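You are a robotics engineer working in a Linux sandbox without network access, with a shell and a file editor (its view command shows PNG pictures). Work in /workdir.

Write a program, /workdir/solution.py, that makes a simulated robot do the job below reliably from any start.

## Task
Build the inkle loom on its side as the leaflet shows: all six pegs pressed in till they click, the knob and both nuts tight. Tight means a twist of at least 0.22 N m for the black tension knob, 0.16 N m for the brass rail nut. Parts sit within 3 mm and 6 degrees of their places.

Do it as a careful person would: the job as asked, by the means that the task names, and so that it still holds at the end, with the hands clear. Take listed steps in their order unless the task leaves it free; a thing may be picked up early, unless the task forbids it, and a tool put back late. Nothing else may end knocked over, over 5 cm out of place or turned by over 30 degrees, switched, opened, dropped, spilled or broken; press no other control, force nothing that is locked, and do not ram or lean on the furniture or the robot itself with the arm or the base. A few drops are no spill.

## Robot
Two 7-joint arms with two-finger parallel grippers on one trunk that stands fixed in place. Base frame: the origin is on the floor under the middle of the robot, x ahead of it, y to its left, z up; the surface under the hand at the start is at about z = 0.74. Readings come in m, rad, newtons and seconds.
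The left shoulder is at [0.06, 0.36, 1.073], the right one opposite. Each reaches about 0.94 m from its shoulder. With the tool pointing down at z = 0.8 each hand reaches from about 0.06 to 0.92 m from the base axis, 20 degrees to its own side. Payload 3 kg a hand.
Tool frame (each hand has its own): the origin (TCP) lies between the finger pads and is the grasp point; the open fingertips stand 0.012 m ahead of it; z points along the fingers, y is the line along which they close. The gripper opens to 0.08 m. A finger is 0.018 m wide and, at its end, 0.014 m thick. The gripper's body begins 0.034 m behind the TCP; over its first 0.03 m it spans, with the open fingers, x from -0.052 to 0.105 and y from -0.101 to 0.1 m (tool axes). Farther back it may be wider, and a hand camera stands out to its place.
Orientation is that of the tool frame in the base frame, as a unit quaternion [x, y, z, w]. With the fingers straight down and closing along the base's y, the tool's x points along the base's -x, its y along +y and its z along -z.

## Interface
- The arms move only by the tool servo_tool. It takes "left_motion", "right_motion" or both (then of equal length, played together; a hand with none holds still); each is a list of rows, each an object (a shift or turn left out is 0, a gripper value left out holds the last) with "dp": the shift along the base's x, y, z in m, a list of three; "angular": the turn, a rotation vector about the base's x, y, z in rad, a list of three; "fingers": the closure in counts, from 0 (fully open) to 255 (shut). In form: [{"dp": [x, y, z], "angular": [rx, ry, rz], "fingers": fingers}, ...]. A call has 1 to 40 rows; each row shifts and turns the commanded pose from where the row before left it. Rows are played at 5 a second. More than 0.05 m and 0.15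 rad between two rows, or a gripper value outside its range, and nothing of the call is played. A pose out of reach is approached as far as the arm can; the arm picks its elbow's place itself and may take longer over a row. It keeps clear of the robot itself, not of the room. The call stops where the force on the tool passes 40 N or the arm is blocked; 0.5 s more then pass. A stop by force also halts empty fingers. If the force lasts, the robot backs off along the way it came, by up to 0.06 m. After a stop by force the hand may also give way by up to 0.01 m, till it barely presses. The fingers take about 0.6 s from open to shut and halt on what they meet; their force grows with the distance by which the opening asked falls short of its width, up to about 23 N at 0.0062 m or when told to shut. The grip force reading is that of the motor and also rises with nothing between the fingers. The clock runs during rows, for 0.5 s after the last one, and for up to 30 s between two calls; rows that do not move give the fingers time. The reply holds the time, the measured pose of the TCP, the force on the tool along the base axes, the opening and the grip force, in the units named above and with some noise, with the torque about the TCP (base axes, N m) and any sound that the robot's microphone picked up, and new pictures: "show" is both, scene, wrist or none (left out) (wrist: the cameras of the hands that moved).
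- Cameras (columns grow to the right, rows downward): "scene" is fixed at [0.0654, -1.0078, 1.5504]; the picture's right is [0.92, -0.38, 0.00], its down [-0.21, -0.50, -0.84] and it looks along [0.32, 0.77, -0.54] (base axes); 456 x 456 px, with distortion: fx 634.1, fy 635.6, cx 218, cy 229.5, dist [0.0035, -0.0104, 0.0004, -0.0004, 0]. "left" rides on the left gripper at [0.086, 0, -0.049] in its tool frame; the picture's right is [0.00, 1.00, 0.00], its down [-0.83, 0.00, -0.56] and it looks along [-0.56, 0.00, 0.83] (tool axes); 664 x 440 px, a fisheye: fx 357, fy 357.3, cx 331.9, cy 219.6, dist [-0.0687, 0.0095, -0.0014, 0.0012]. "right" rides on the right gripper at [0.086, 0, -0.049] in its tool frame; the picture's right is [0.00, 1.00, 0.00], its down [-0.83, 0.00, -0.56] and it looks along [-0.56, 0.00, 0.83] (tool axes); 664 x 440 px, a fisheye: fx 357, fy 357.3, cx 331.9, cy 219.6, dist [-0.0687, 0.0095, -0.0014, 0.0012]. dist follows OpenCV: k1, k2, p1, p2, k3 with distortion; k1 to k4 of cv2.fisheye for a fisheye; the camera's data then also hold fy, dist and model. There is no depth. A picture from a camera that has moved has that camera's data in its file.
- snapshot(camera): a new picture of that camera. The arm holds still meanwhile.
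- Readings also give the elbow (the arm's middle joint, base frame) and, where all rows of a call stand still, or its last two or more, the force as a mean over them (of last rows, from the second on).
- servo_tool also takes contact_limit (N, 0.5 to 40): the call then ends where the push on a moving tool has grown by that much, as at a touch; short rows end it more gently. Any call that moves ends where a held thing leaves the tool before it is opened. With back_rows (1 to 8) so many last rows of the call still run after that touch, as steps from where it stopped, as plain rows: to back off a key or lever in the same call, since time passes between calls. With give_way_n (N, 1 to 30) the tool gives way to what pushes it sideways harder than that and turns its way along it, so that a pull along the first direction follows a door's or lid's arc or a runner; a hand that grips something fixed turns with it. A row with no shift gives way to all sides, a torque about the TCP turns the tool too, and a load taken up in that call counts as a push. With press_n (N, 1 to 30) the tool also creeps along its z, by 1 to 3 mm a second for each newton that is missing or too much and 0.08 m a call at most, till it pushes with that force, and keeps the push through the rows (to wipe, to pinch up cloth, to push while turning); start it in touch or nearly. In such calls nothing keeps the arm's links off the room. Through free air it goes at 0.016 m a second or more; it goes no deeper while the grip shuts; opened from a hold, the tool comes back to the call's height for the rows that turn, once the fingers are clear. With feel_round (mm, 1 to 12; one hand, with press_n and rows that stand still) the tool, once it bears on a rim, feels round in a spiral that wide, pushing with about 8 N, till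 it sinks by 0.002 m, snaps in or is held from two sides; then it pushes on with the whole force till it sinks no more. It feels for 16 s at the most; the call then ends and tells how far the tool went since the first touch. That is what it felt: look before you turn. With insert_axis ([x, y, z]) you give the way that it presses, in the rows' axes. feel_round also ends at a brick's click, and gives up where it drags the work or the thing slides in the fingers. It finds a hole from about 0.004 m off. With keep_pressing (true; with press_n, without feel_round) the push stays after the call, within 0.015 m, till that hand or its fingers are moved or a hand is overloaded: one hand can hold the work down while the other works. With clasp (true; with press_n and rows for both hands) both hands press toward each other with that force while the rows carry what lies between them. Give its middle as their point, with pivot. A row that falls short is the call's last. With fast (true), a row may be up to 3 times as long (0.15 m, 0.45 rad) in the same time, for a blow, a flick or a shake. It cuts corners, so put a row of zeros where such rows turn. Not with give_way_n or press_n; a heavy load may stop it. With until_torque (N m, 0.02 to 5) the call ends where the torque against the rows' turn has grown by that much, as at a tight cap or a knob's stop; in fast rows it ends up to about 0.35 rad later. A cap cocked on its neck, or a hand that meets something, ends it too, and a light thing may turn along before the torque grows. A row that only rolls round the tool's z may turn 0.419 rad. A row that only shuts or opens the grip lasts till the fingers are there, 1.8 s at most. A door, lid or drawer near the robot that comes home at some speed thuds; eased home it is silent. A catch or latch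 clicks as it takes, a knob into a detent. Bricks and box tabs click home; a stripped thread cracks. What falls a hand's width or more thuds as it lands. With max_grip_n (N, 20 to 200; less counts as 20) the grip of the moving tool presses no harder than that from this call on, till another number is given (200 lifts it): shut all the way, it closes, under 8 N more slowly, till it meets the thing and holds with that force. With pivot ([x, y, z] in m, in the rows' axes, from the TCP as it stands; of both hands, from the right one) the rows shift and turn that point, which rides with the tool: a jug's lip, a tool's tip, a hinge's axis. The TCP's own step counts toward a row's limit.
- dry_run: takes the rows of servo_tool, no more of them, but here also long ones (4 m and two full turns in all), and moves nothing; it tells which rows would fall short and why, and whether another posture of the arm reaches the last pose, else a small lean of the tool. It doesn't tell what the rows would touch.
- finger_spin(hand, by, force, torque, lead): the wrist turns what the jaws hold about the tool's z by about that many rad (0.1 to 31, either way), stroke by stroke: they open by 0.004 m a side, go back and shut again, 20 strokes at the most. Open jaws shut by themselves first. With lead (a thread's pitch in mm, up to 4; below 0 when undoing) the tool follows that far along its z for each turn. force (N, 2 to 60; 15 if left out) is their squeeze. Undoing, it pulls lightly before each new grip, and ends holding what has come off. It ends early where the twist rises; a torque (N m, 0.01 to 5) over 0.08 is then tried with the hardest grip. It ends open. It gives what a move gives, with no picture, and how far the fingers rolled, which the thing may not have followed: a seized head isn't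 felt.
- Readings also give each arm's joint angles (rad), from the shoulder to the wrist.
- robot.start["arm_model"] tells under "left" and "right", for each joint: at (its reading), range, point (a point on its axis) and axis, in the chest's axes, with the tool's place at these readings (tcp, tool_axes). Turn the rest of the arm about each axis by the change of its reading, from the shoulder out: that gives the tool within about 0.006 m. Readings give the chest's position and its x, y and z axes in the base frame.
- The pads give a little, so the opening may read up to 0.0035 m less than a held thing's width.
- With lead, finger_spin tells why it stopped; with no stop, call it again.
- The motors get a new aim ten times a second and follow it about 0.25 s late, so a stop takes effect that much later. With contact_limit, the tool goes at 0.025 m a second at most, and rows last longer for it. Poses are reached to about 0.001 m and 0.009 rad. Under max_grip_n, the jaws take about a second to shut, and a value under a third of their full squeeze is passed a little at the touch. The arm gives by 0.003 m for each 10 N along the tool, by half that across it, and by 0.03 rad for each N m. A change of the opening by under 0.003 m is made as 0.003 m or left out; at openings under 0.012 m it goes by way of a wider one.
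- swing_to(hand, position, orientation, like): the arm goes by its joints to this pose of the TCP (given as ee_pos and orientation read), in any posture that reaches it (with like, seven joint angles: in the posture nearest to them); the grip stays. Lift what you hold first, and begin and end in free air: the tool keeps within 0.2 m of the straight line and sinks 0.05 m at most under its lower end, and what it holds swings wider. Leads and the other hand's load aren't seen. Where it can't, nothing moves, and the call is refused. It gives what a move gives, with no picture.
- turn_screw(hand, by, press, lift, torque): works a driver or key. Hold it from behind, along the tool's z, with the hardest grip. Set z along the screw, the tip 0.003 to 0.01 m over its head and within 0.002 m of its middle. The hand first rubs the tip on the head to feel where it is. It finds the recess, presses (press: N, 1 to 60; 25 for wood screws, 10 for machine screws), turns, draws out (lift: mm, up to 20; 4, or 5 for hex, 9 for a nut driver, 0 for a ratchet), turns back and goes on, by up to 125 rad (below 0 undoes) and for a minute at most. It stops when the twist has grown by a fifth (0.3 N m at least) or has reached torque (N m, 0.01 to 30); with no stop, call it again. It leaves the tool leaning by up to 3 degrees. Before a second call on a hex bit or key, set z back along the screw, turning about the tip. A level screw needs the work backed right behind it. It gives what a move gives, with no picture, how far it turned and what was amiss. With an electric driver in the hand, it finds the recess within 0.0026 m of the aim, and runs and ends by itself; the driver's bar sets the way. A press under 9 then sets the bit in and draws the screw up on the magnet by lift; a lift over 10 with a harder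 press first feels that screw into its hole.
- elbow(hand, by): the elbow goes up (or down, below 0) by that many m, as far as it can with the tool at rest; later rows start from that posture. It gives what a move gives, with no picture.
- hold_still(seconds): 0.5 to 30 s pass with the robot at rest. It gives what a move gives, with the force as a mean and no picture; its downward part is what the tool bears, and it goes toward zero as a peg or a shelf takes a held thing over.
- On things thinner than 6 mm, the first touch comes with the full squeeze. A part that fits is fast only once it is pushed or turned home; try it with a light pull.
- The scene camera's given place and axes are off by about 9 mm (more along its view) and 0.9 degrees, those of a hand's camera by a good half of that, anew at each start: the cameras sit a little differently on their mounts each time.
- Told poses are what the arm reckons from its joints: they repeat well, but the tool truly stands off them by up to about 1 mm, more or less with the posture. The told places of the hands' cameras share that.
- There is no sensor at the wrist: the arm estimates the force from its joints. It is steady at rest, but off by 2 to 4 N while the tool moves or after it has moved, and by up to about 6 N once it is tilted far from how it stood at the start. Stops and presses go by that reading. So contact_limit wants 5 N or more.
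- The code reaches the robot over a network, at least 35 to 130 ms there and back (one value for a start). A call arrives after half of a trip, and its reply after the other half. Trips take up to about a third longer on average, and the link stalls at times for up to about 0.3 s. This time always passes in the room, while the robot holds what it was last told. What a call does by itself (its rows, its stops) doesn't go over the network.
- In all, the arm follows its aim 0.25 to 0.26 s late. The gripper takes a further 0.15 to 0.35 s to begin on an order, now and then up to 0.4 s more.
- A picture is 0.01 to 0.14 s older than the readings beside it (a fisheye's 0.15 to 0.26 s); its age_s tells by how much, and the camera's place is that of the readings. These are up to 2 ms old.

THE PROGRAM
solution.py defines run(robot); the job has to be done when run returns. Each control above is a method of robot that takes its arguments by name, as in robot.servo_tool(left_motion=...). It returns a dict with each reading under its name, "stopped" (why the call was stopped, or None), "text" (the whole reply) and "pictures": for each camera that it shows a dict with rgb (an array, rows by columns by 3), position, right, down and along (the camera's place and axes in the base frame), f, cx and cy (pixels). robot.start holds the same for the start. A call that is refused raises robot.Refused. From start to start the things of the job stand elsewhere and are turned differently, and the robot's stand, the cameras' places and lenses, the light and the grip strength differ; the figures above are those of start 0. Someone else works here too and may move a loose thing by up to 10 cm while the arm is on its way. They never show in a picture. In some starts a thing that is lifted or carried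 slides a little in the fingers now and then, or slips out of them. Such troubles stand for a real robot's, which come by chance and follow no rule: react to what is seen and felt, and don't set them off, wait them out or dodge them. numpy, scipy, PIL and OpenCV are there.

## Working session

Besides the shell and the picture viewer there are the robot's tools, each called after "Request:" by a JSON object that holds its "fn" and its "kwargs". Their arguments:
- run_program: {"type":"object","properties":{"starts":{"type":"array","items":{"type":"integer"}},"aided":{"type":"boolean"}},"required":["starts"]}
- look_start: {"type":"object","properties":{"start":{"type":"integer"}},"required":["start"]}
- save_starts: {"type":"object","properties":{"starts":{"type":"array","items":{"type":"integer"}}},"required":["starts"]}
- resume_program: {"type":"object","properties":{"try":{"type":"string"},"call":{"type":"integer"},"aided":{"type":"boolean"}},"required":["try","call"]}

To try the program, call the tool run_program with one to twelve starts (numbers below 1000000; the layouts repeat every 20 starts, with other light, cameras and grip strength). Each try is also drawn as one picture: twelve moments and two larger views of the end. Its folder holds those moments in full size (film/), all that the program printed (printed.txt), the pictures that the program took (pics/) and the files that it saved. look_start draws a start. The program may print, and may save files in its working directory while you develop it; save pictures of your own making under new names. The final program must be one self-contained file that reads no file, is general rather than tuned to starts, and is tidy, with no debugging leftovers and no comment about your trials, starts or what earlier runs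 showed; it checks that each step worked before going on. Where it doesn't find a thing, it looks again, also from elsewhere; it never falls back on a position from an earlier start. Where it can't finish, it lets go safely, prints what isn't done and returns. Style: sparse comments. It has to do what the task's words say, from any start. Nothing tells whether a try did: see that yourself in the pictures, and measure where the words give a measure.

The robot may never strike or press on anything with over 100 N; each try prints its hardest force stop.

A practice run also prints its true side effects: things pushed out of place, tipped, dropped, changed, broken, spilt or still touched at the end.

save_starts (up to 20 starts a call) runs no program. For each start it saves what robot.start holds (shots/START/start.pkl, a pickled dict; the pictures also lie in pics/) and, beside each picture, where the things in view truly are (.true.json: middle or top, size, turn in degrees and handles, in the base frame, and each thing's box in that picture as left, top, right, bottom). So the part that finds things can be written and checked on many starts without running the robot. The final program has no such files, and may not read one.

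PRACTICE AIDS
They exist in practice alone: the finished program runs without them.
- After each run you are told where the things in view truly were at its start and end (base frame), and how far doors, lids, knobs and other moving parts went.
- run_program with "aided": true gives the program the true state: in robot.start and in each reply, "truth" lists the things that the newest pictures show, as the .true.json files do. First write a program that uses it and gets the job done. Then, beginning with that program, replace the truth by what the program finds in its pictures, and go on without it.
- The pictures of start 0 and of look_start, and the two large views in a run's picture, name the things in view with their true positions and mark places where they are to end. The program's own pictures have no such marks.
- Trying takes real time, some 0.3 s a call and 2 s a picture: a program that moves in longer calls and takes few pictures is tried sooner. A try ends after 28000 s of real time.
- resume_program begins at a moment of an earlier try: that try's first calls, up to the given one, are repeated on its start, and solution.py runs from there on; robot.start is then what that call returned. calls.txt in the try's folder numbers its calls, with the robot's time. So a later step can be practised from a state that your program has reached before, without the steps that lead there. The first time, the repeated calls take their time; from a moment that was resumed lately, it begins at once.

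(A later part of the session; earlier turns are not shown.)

Request:
{"fn": "run_program", "kwargs": {"starts": [4,13,11,0,2,3], "aided": true}}

```text
start 4: the program ran to its end; ended at 418 s after 330 calls; force stops 0; side effects: none; picture: runs/020_start4/film.png
truly, at the start (base frame, m): loom frame middle [0.571, 0.127, 0.812], turned -90.0 degrees; steel loom washer middle [0.475, -0.123, 0.758], turned -90.0 degrees; dark tension sleeve middle [0.482, -0.287, 0.754], turned 179.0 degrees; dark side rail middle [0.385, -0.001, 0.762], turned 80.0 degrees; warp peg middle [0.485, 0.452, 0.801], turned -90.0 degrees; warp peg middle [0.485, 0.397, 0.801], turned -90.0 degrees; warp peg middle [0.545, 0.452, 0.801], turned -90.0 degrees; warp peg middle [0.545, 0.397, 0.801], turned -90.0 degrees; warp peg middle [0.605, 0.452, 0.801], turned -90.0 degrees; warp peg middle [0.605, 0.397, 0.801], turned -90.0 degrees; black tension knob middle [0.654, -0.212, 0.758], turned 119.0 degrees; brass rail nut middle [0.676, -0.147, 0.758], turned 100.0 degrees; brass rail nut middle [0.541, -0.157, 0.758], turned 88.0 degrees; warp peg holder middle [0.545, 0.424, 0.759], turned -90.0 degrees; loom leaflet middle [0.888, 0.129, 0.873], turned -92.0 degrees; green project board middle [0.535, 0.127, 0.748], turned -90.0 degrees
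truly, at the end (base frame, m): loom frame middle [0.571, 0.128, 0.812], turned -90.0 degrees; dark tension sleeve middle [0.612, 0.253, 0.807], turned 5.0 degrees; dark side rail middle [0.385, -0.001, 0.762], turned 80.0 degrees; warp peg middle [0.485, 0.452, 0.801], turned -90.0 degrees; warp peg middle [0.485, 0.397, 0.801], turned -90.0 degrees; warp peg middle [0.545, 0.452, 0.801], turned -90.0 degrees; warp peg middle [0.545, 0.397, 0.801], turned -90.0 degrees; warp peg middle [0.605, 0.452, 0.801], turned -90.0 degrees; warp peg middle [0.605, 0.397, 0.801], turned -90.0 degrees; black tension knob middle [0.654, -0.212, 0.758], turned 119.0 degrees; brass rail nut middle [0.676, -0.147, 0.758], turned 100.0 degrees; brass rail nut middle [0.541, -0.157, 0.758], turned 88.0 degrees; green project board middle [0.535, 0.127, 0.748], turned -90.0 degrees; warp peg holder middle [0.545, 0.425, 0.759], turned -90.0 degrees; loom leaflet middle [0.888, 0.129, 0.873], turned -92.0 degrees; swift arm middle [0.63, 0.842, 0.748], turned -90.0 degrees
Trying again: the knob is not where it was
Trying again: the knob is not where it was
Trying again: the knob is not where it was
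Trying again: the knob is not where it was
FAILED

start 13: the program ran to its end; ended at 530 s after 308 calls; force stops 0; side effects: none; picture: runs/020_start13/film.png
truly, at the start (base frame, m): loom frame middle [0.571, -0.023, 0.812], turned -90.0 degrees; steel loom washer middle [0.475, -0.273, 0.758], turned -90.0 degrees; dark tension sleeve middle [0.661, -0.294, 0.785], turned 80.0 degrees; dark side rail middle [0.405, -0.023, 0.763], turned -90.0 degrees; warp peg middle [0.485, 0.302, 0.801], turned -90.0 degrees; warp peg middle [0.485, 0.247, 0.801], turned -90.0 degrees; warp peg middle [0.545, 0.302, 0.801], turned -90.0 degrees; warp peg middle [0.545, 0.247, 0.801], turned -90.0 degrees; warp peg middle [0.605, 0.302, 0.801], turned -90.0 degrees; warp peg middle [0.605, 0.247, 0.801], turned -90.0 degrees; black tension knob middle [0.519, -0.406, 0.753], turned 28.0 degrees; brass rail nut middle [0.642, -0.417, 0.752], turned -174.0 degrees; brass rail nut middle [0.531, -0.345, 0.758], turned -132.0 degrees; warp peg holder middle [0.545, 0.274, 0.759], turned -90.0 degrees; green project board middle [0.535, -0.023, 0.748], turned -90.0 degrees; loom leaflet middle [0.873, 0.058, 0.873], turned -85.0 degrees
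truly, at the end (base frame, m): loom frame middle [0.571, -0.024, 0.812], turned -91.0 degrees; steel loom washer middle [0.614, 0.1, 0.77], turned -91.0 degrees; dark tension sleeve middle [0.613, 0.101, 0.807], turned 79.0 degrees; dark side rail middle [0.405, -0.023, 0.763], turned -90.0 degrees; warp peg middle [0.485, 0.302, 0.801], turned -90.0 degrees; warp peg middle [0.485, 0.247, 0.801], turned -90.0 degrees; warp peg middle [0.545, 0.302, 0.801], turned -90.0 degrees; warp peg middle [0.545, 0.247, 0.801], turned -90.0 degrees; warp peg middle [0.605, 0.302, 0.801], turned -90.0 degrees; warp peg middle [0.605, 0.247, 0.801], turned -90.0 degrees; black tension knob middle [0.614, 0.101, 0.85], turned 108.0 degrees; brass rail nut middle [0.642, -0.417, 0.752], turned -174.0 degrees; brass rail nut middle [0.531, -0.345, 0.758], turned -132.0 degrees; swift arm middle [0.63, 0.692, 0.748], turned -90.0 degrees

start 11: the program ran to its end; ended at 113 s after 109 calls; force stops 0; side effects: none; picture: runs/020_start11/film.png
truly, at the start (base frame, m): loom frame middle [0.492, -0.076, 0.812], turned -87.0 degrees; steel loom washer middle [0.425, -0.323, 0.758], turned -90.0 degrees; dark tension sleeve middle [0.626, -0.165, 0.785], turned -106.0 degrees; dark side rail middle [0.315, -0.023, 0.754], turned -90.0 degrees; warp peg middle [0.435, 0.252, 0.801], turned -90.0 degrees; warp peg middle [0.435, 0.197, 0.801], turned -90.0 degrees; warp peg middle [0.495, 0.252, 0.801], turned -90.0 degrees; warp peg middle [0.495, 0.197, 0.801], turned -90.0 degrees; warp peg middle [0.555, 0.252, 0.801], turned -90.0 degrees; warp peg middle [0.555, 0.197, 0.801], turned -90.0 degrees; black tension knob middle [0.468, -0.458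, 0.75], turned 4.0 degrees; brass rail nut middle [0.522, -0.346, 0.758], turned -164.0 degrees; brass rail nut middle [0.607, -0.415, 0.758], turned -155.0 degrees; loom leaflet middle [0.797, -0.109, 0.873], turned -91.0 degrees; warp peg holder middle [0.495, 0.225, 0.759], turned -90.0 degrees; green project board middle [0.485, -0.073, 0.748], turned -90.0 degrees
truly, at the end (base frame, m): loom frame middle [0.492, -0.076, 0.812], turned -87.0 degrees; steel loom washer middle [0.425, -0.323, 0.758], turned -90.0 degrees; dark tension sleeve middle [0.626, -0.165, 0.785], turned -106.0 degrees; dark side rail middle [0.315, -0.023, 0.754], turned -90.0 degrees; warp peg middle [0.435, 0.252, 0.801], turned -90.0 degrees; warp peg middle [0.435, 0.197, 0.801], turned -90.0 degrees; warp peg middle [0.495, 0.252, 0.801], turned -90.0 degrees; warp peg middle [0.495, 0.197, 0.801], turned -90.0 degrees; warp peg middle [0.555, 0.252, 0.801], turned -90.0 degrees; warp peg middle [0.555, 0.197, 0.801], turned -90.0 degrees; black tension knob middle [0.468, -0.458, 0.75], turned 4.0 degrees; brass rail nut middle [0.522, -0.346, 0.758], turned -164.0 degrees; brass rail nut middle [0.607, -0.415, 0.758], turned -155.0 degrees; green project board middle [0.485, -0.073, 0.748], turned -90.0 degrees; swift arm middle [0.58, 0.642, 0.748], turned -90.0 degrees; swift knob middle [0.69, 0.567, 0.757], turned -90.0 degrees
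FAILED

start 0: the program ran to its end; ended at 442 s after 364 calls; force stops 0; side effects: none; picture: runs/020_start0/film.png
truly, at the start (base frame, m): loom frame middle [0.542, 0.001, 0.812], turned 90.0 degrees; steel loom washer middle [0.473, -0.293, 0.758], turned -90.0 degrees; dark tension sleeve middle [0.619, -0.256, 0.785], turned 100.0 degrees; dark side rail middle [0.403, -0.043, 0.763], turned -90.0 degrees; warp peg middle [0.483, 0.282, 0.801], turned -90.0 degrees; warp peg middle [0.483, 0.227, 0.801], turned -90.0 degrees; warp peg middle [0.543, 0.282, 0.801], turned -90.0 degrees; warp peg middle [0.543, 0.227, 0.801], turned -90.0 degrees; warp peg middle [0.603, 0.282, 0.801], turned -90.0 degrees; warp peg middle [0.603, 0.227, 0.801], turned -90.0 degrees; black tension knob middle [0.48, -0.378, 0.758], turned -90.0 degrees; brass rail nut middle [0.549, -0.395, 0.758], turned -108.0 degrees; brass rail nut middle [0.657, -0.328, 0.758], turned -97.0 degrees; warp peg holder middle [0.543, 0.254, 0.759], turned -90.0 degrees; loom leaflet middle [0.863, 0.049, 0.873], turned -86.0 degrees; green project board middle [0.533, -0.043, 0.748], turned -90.0 degrees
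truly, at the end (base frame, m): loom frame middle [0.542, 0.001, 0.812], turned 90.0 degrees; steel loom washer middle [0.473, -0.293, 0.758], turned -90.0 degrees; dark tension sleeve middle [0.619, -0.256, 0.785], turned 100.0 degrees; dark side rail middle [0.612, 0.0, 0.855], turned -90.0 degrees; warp peg middle [0.483, 0.282, 0.801], turned -90.0 degrees; warp peg middle [0.483, 0.227, 0.801], turned -90.0 degrees; warp peg middle [0.543, 0.282, 0.801], turned -90.0 degrees; warp peg middle [0.543, 0.227, 0.801], turned -90.0 degrees; warp peg middle [0.603, 0.282, 0.801], turned -90.0 degrees; warp peg middle [0.603, 0.227, 0.801], turned -90.0 degrees; black tension knob middle [0.48, -0.378, 0.758], turned -90.0 degrees; brass rail nut middle [0.608, -0.229, 0.758], turned -138.0 degrees; brass rail nut middle [0.657, -0.328, 0.758], turned -97.0 degrees; green project board middle [0.533, -0.043, 0.748], turned -90.0 degrees; swift arm middle [0.63, 0.692, 0.748], turned -90.0 degrees; loom leaflet middle [0.863, 0.049, 0.873], turned -86.0 degrees
Trying again: the nut slipped out of the fingers
Trying again: the nut slipped out of the fingers
Trying again: the fingers can't get at the nut
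Trying again: the fingers can't get at the nut
FAILED

start 2: the program ran to its end; ended at 1128 s after 632 calls; force stops 1, the hardest at 50 N; side effects: none; picture: runs/020_start2/film.png
truly, at the start (base frame, m): loom frame middle [0.492, 0.011, 0.812], turned -78.0 degrees; steel loom washer middle [0.375, -0.223, 0.758], turned -90.0 degrees; dark tension sleeve middle [0.396, -0.336, 0.785], turned -175.0 degrees; dark side rail middle [0.272, 0.159, 0.76], turned 95.0 degrees; warp peg middle [0.385, 0.352, 0.801], turned -90.0 degrees; warp peg middle [0.385, 0.297, 0.801], turned -90.0 degrees; warp peg middle [0.445, 0.352, 0.801], turned -90.0 degrees; warp peg middle [0.445, 0.297, 0.801], turned -90.0 degrees; warp peg middle [0.505, 0.352, 0.801], turned -90.0 degrees; warp peg middle [0.505, 0.297, 0.801], turned -90.0 degrees; black tension knob middle [0.558, -0.295, 0.758], turned 124.0 degrees; brass rail nut middle [0.528, -0.37, 0.752], turned 3.0 degrees; brass rail nut middle [0.563, -0.224, 0.758], turned 22.0 degrees; warp peg holder middle [0.445, 0.324, 0.759], turned -90.0 degrees; loom leaflet middle [0.752, -0.083, 0.873], turned -91.0 degrees; green project board middle [0.435, 0.027, 0.748], turned -90.0 degrees
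truly, at the end (base frame, m): loom frame middle [0.49, 0.003, 0.812], turned -79.0 degrees; steel loom washer middle [0.375, -0.223, 0.758], turned -90.0 degrees; dark tension sleeve middle [0.396, -0.336, 0.785], turned -175.0 degrees; dark side rail middle [0.42, -0.01, 0.855], turned 101.0 degrees; warp peg middle [0.385, 0.352, 0.801], turned -90.0 degrees; warp peg middle [0.385, 0.297, 0.801], turned -90.0 degrees; warp peg middle [0.445, 0.352, 0.801], turned -90.0 degrees; warp peg middle [0.445, 0.297, 0.801], turned -90.0 degrees; warp peg middle [0.505, 0.352, 0.801], turned -90.0 degrees; warp peg middle [0.505, 0.297, 0.801], turned -90.0 degrees; black tension knob middle [0.558, -0.295, 0.758], turned 124.0 degrees; brass rail nut middle [0.451, -0.167, 0.869], turned -107.0 degrees; brass rail nut middle [0.39, 0.147, 0.869], turned 4.0 degrees; swift arm middle [0.53, 0.742, 0.748], turned -90.0 degrees; warp peg holder middle [0.445, 0.324, 0.759], turned -90.0 degrees
Trying again: the fingers missed the rail
Trying again: the fingers missed the rail

start 3: the program ran to its end; ended at 986 s after 551 calls; force stops 0; side effects: none; picture: runs/020_start3/film.png
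truly, at the start (base frame, m): loom frame middle [0.468, 0.074, 0.812], turned -88.0 degrees; steel loom washer middle [0.379, -0.178, 0.758], turned -88.0 degrees; dark tension sleeve middle [0.567, -0.288, 0.785], turned -22.0 degrees; dark side rail middle [0.286, 0.138, 0.762], turned -99.0 degrees; warp peg middle [0.373, 0.397, 0.801], turned -88.0 degrees; warp peg middle [0.374, 0.342, 0.801], turned -88.0 degrees; warp peg middle [0.433, 0.399, 0.801], turned -88.0 degrees; warp peg middle [0.434, 0.344, 0.801], turned -88.0 degrees; warp peg middle [0.493, 0.4, 0.801], turned -88.0 degrees; warp peg middle [0.494, 0.345, 0.801], turned -88.0 degrees; black tension knob middle [0.501, -0.197, 0.758], turned -3.0 degrees; brass rail nut middle [0.385, -0.335, 0.748], turned 14.0 degrees; brass rail nut middle [0.397, -0.225, 0.758], turned -45.0 degrees; warp peg holder middle [0.433, 0.371, 0.759], turned -88.0 degrees; loom leaflet middle [0.765, 0.1, 0.873], turned -96.0 degrees; green project board middle [0.432, 0.073, 0.748], turned -88.0 degrees
truly, at the end (base frame, m): loom frame middle [0.465, 0.078, 0.812], turned -90.0 degrees; steel loom washer middle [0.379, -0.178, 0.758], turned -88.0 degrees; dark tension sleeve middle [0.567, -0.288, 0.785], turned -22.0 degrees; dark side rail middle [0.394, 0.078, 0.855], turned -90.0 degrees; warp peg middle [0.373, 0.397, 0.801], turned -88.0 degrees; warp peg middle [0.374, 0.342, 0.801], turned -88.0 degrees; warp peg middle [0.433, 0.399, 0.801], turned -88.0 degrees; warp peg middle [0.434, 0.344, 0.801], turned -88.0 degrees; warp peg middle [0.493, 0.4, 0.801], turned -88.0 degrees; warp peg middle [0.494, 0.345, 0.801], turned -88.0 degrees; black tension knob middle [0.501, -0.197, 0.758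], turned -3.0 degrees; brass rail nut middle [0.394, -0.082, 0.869], turned -38.0 degrees; brass rail nut middle [0.394, 0.238, 0.869], turned -47.0 degrees; swift arm middle [0.53, 0.792, 0.748], turned -90.0 degrees; warp peg holder middle [0.433, 0.371, 0.759], turned -88.0 degrees
Trying again: the nut slipped out of the fingers
Trying again: the nut slipped out of the fingers
```

```bash
cd /workdir && ls && wc -l src/*.py && cat src/1_base.py src/2_shapes.py
```

```text
build.sh
data
dev
pics
runs
shots
solution.py
src
start0
   80 src/1_base.py
  173 src/2_shapes.py
  354 src/3_vision.py
  162 src/4_arm.py
  100 src/5_cell.py
  139 src/6_bench.py
  379 src/7_job.py
 1387 total
"""Builds the inkle loom: six pegs, washer, sleeve, knob, rail and two nuts."""
from collections import namedtuple
from dataclasses import dataclass
from functools import lru_cache
from itertools import product

import cv2
import numpy as np
from scipy.spatial.transform import Rotation

MM = 0.001
X, Y, Z = np.eye(3)
DOWN = np.diag([-1.0, 1.0, -1.0])
TABLE_Z, BOARD_Z, FRAME_Z = 0.74, 0.75, 0.769
LOW_Z, SAFE_Z = 0.855, 0.895


class Trouble(Exception):
    """A step did not work out."""


# ---------------------------------------------------------------- geometry

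def rot(vector):
    return Rotation.from_rotvec(vector).as_matrix()


def rotvec(matrix):
    return Rotation.from_matrix(matrix).as_rotvec()


def pose(position=(0, 0, 0), axes=np.eye(3)):
    T = np.eye(4)
    T[:3, :3], T[:3, 3] = axes, position
    return T


def inverse(T):
    return pose(-T[:3, 3] @ T[:3, :3], T[:3, :3].T)


def apply(T, points):
    return np.asarray(points) @ T[:3, :3].T + T[:3, 3]


def shifted(T, by):
    return pose(T[:3, 3] + by, T[:3, :3])


def length(v):
    return np.linalg.norm(v, axis=-1)


def unit(v):
    return v / (length(v)[..., None] + 1e-12)


def angle(a, b):
    return np.arctan2(length(np.cross(a, b)), np.dot(a, b))


def wrap(a):
    return (a + np.pi) % (2 * np.pi) - np.pi


def heading(v):
    return np.arctan2(v[1], v[0])


def turn_onto(a, b):
    """The smallest rotation that lays direction a along b."""
    axis = np.cross(a, b)
    return rot(unit(axis if length(axis) > 1e-9 else X) * angle(a, b))


def hand_axes(yaw, pitch=0.0):
    """Fingers down, closing level; a positive pitch raises the camera's side."""
    return rot(Z * yaw) @ rot(Y * pitch) @ DOWN


# ---------------------------------------------------------------- shapes

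Solid = namedtuple("Solid", "centre half round stuff")
Bore = namedtuple("Bore", "centre radius facing")


@dataclass(eq=False)
class Shape:
    name: str
    solids: list
    bores: list = ()


def block(x, y, z, stuff):
    low, high = np.array([x, y, z], float).T * MM
    return Solid((low + high) / 2, abs(high - low) / 2, False, stuff)


def rod(diameter, z, stuff, at=(0, 0)):
    half = np.array([diameter, diameter, z[1] - z[0]]) * MM / 2
    return Solid(np.array([*at, np.mean(z)]) * MM, half, True, stuff)


def bores(diameter, z, at=(0, 0)):
    return [Bore(np.array([*at, h]) * MM, diameter * MM / 2, facing) for h, facing in zip(z[::-1], (1, -1))]


# Sizes are in mm. The frame's origin is the middle of its long beam's upper face.
HOLES = [(-35, 145), (-35, 82), (-35, 0), (65, 0), (130, 82), (130, 145)]
BOLT, STUDS = (-125, 113), [(-160, 0), (160, 0)]
BOLT_TIP, STUD_TIP, POST_TOP = 86, 104, 80
SOCKETS = list(product((-60, 0, 60), (-27.5, 27.5)))

FRAME = Shape("frame", [
    block((-180, 180), (-25, 25), (-19, 0), "wood"),
    block((-56, -14), (25, 167), (-19, 0), "wood"),
    block((109, 151), (25, 167), (-19, 0), "wood"),
    block((-180, -56), (92, 134), (-19, 0), "wood"),
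    rod(8, (0, 57), "plain", BOLT), rod(8, (57, BOLT_TIP), "steel", BOLT),
    *[rod(19, (0, POST_TOP), "wood", at) for at in STUDS],
    *[rod(6, (POST_TOP, STUD_TIP), "steel", at) for at in STUDS],
], [bore for at in HOLES for bore in bores(12.3, (0,), at)])
BOARD = Shape("board", [block((-161.6, 161.6), (-366.6, 366.6), (-0.5, 0), "green")])
FLOOR = Shape("floor", [
    block((-166, 166), (-371, 371), (-10, 0), "plain"),
    block((-220, 900), (-1500, 1500), (-60, -10), "plain"),
    *[block((-155, -100), (y - 5, y + 5), (0, 7), "wood") for y in (-100, 100)],
    block((-86, -34), (-258, -242), (0, 7), "wood"),
])
LEAFLET = Shape("leaflet", [block((0, 10), (-450, 450), (0, 330), "plain")])
HOLDER = Shape("holder", [block((-85, 85), (-52.5, 52.5), (-18, 0), "dark wood")])
PEG = Shape("peg", [rod(19, (-80, -1.7), "wood"), rod(12, (-91, -80), "wood")])
WASHER = Shape("washer", [rod(31.8, (-1.5, 1.5), "steel")], bores(9.5, (-1.5, 1.5)))
SLEEVE = Shape("sleeve", [rod(27.8, (-35, 35), "dark wood")], bores(9, (-35, 35)))
KNOB = Shape("knob", [rod(37, (-4.7, 5.2), "black"), rod(19, (-11.5, -4.7), "black")], bores(8.5, (-11.5, 5.5)))
NUT = Shape("nut", [rod(23.2, (-4.7, 5.2), "brass"), rod(14, (-11.5, -4.7), "brass")], bores(6.4, (-11.5, 5.5)))
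RAIL = Shape("rail", [block((-180, 180), (-16, 16), (-6, 6), "dark wood")],
             [bore for at in STUDS for bore in bores(7.4, (-6, 6), at)])


def hand_shape(opening):
    gap = opening / MM / 2
    fingers = [block((-9.5, 9.5), side * np.array([gap + inner, gap + outer]), z, "hand")
               for side in (-1, 1)
               for inner, outer, z in ((0, 14, (-8, 12)), (3, 20, (-20, -8)), (6, 27, (-34, -20)))]
    return Shape("hand", fingers + [
        block((-24, 24), (-102, 102), (-60, -34), "hand"),
        block((-33, 33), (-102, 102), (-110, -60), "hand"),
        block((-53, -24), (-20, 20), (-88, -46), "hand"),
        block((66, 90), (-17, 17), (-60, -45), "camera"),
        block((66, 106), (-17, 17), (-90, -53), "camera"),
        block((-55, 55), (-90, 90), (-150, -110), "hand"),
        block((-55, 55), (-55, 55), (-280, -150), "hand"),
    ])


class Thing:
    """A shape at a pose, which is given in the frame of its parent if it has one."""

    def __init__(self, shape, local, parent=None):
        self.shape, self.local, self.parent = shape, local, parent

    @property
    def T(self):
        return self.local if self.parent is None else self.parent.T @ self.local

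    @property
    def position(self):
        return self.T[:3, 3]

    @property
    def axis(self):
        return self.T[:3, 2]

    def put(self, T, parent=None):
        self.local, self.parent = T if parent is None else inverse(parent.T) @ T, parent
        return self

    def copy(self):
        return Thing(self.shape, self.T.copy())


def surface_points(solid, spacing):
    ticks = [np.linspace(-h, h, int(2 * h / spacing) + 2) for h in solid.half]
    if solid.round:
        turn = np.linspace(0, 2 * np.pi, int(6.3 * solid.half[0] / spacing) + 8, endpoint=False)
        points = np.array([(solid.half[0] * np.cos(a), solid.half[0] * np.sin(a), z) for a in turn for z in ticks[2]])
    else:
        points = np.stack(np.meshgrid(*ticks), -1).reshape(-1, 3)
        points = points[(abs(points) > solid.half - 1e-9).any(1)]
    return points + solid.centre


def skin(shape, spacing=0.004):
    return np.vstack([surface_points(s, spacing) for s in shape.solids])


@lru_cache
def hand_skin(*openings):
    """Points on the fingers, at these openings, and on the rest of the hand."""
    return (np.vstack([surface_points(s, 0.004) for opening in openings for s in hand_shape(opening).solids[:6]]),
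            np.vstack([surface_points(s, 0.007 if s.centre[2] > -0.08 else 0.018) for s in hand_shape(0).solids[6:]]))


class Scene:
    """The solids of some things, for distances and sight lines."""

    def __init__(self, things):
        pairs = [(thing.T, solid) for thing in things for solid in thing.shape.solids]
        self.axes = np.array([T[:3, :3] for T, _ in pairs]).reshape(-1, 3, 3)
        self.centre = np.array([apply(T, s.centre) for T, s in pairs]).reshape(-1, 3)
        self.half = np.array([s.half for _, s in pairs]).reshape(-1, 3)
        self.round = np.array([s.round for _, s in pairs], bool)
        self.stuff = np.array([s.stuff for _, s in pairs] + ["nothing"])

    def distances(self, points, which=slice(None)):
        q = abs((points - self.centre[which, None]) @ self.axes[which])
        rods = self.round[which]
        q[rods, :, :2] = np.hypot(q[rods, :, 0], q[rods, :, 1])[..., None]
        q -= self.half[which, None]
        q[rods, :, 1] = -1
        return length(np.maximum(q, 0)) + np.minimum(q.max(2), 0)

    def clearance(self, points, enough=0.03):
        middle = points.mean(0)
        near = self.distances(middle[None])[:, 0] < length(points - middle).max() + enough
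        return min(self.distances(points, near).min(), enough) if near.any() else enough

    def toward(self, origin, points):
        """Drops the solids that lie well off the sight lines to the points."""
        middle = points.mean(0)
        line = origin + np.linspace(0, 1.6, 24)[:, None] * (middle - origin)
        near = self.distances(line).min(1) < 1.6 * length(points - middle).max() + length(line[1] - line[0])
        self.axes, self.centre, self.half, self.round = (v[near] for v in (self.axes, self.centre, self.half, self.round))
        self.stuff = self.stuff[np.append(near, True)]
        return self

    def cast(self, origin, rays):
        """How far each ray goes and what stuff it meets."""
        o = (origin - self.centre[:, None]) @ self.axes
        d = rays @ self.axes + 1e-12
        a, b = (-self.half[:, None] - o) / d, (self.half[:, None] - o) / d
        enter, leave = np.minimum(a, b).max(2), np.maximum(a, b).min(2)
        o, d, radius = o[self.round, :, :2], d[self.round, :, :2], self.half[self.round, :1]
        dd, od = (d * d).sum(2), (o * d).sum(2)
        root = od * od - dd * ((o * o).sum(2) - radius ** 2)
        chord = np.sqrt(np.maximum(root, 0))
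        enter[self.round] = np.maximum(enter[self.round], (-od - chord) / dd)
        leave[self.round] = np.where(root > 0, np.minimum(leave[self.round], (chord - od) / dd), -1)
        reach = np.vstack([np.where((enter < leave) & (enter > 0), enter, np.inf), np.full(len(rays), 9.0)])
        return reach.min(0), self.stuff[reach.argmin(0)]
```

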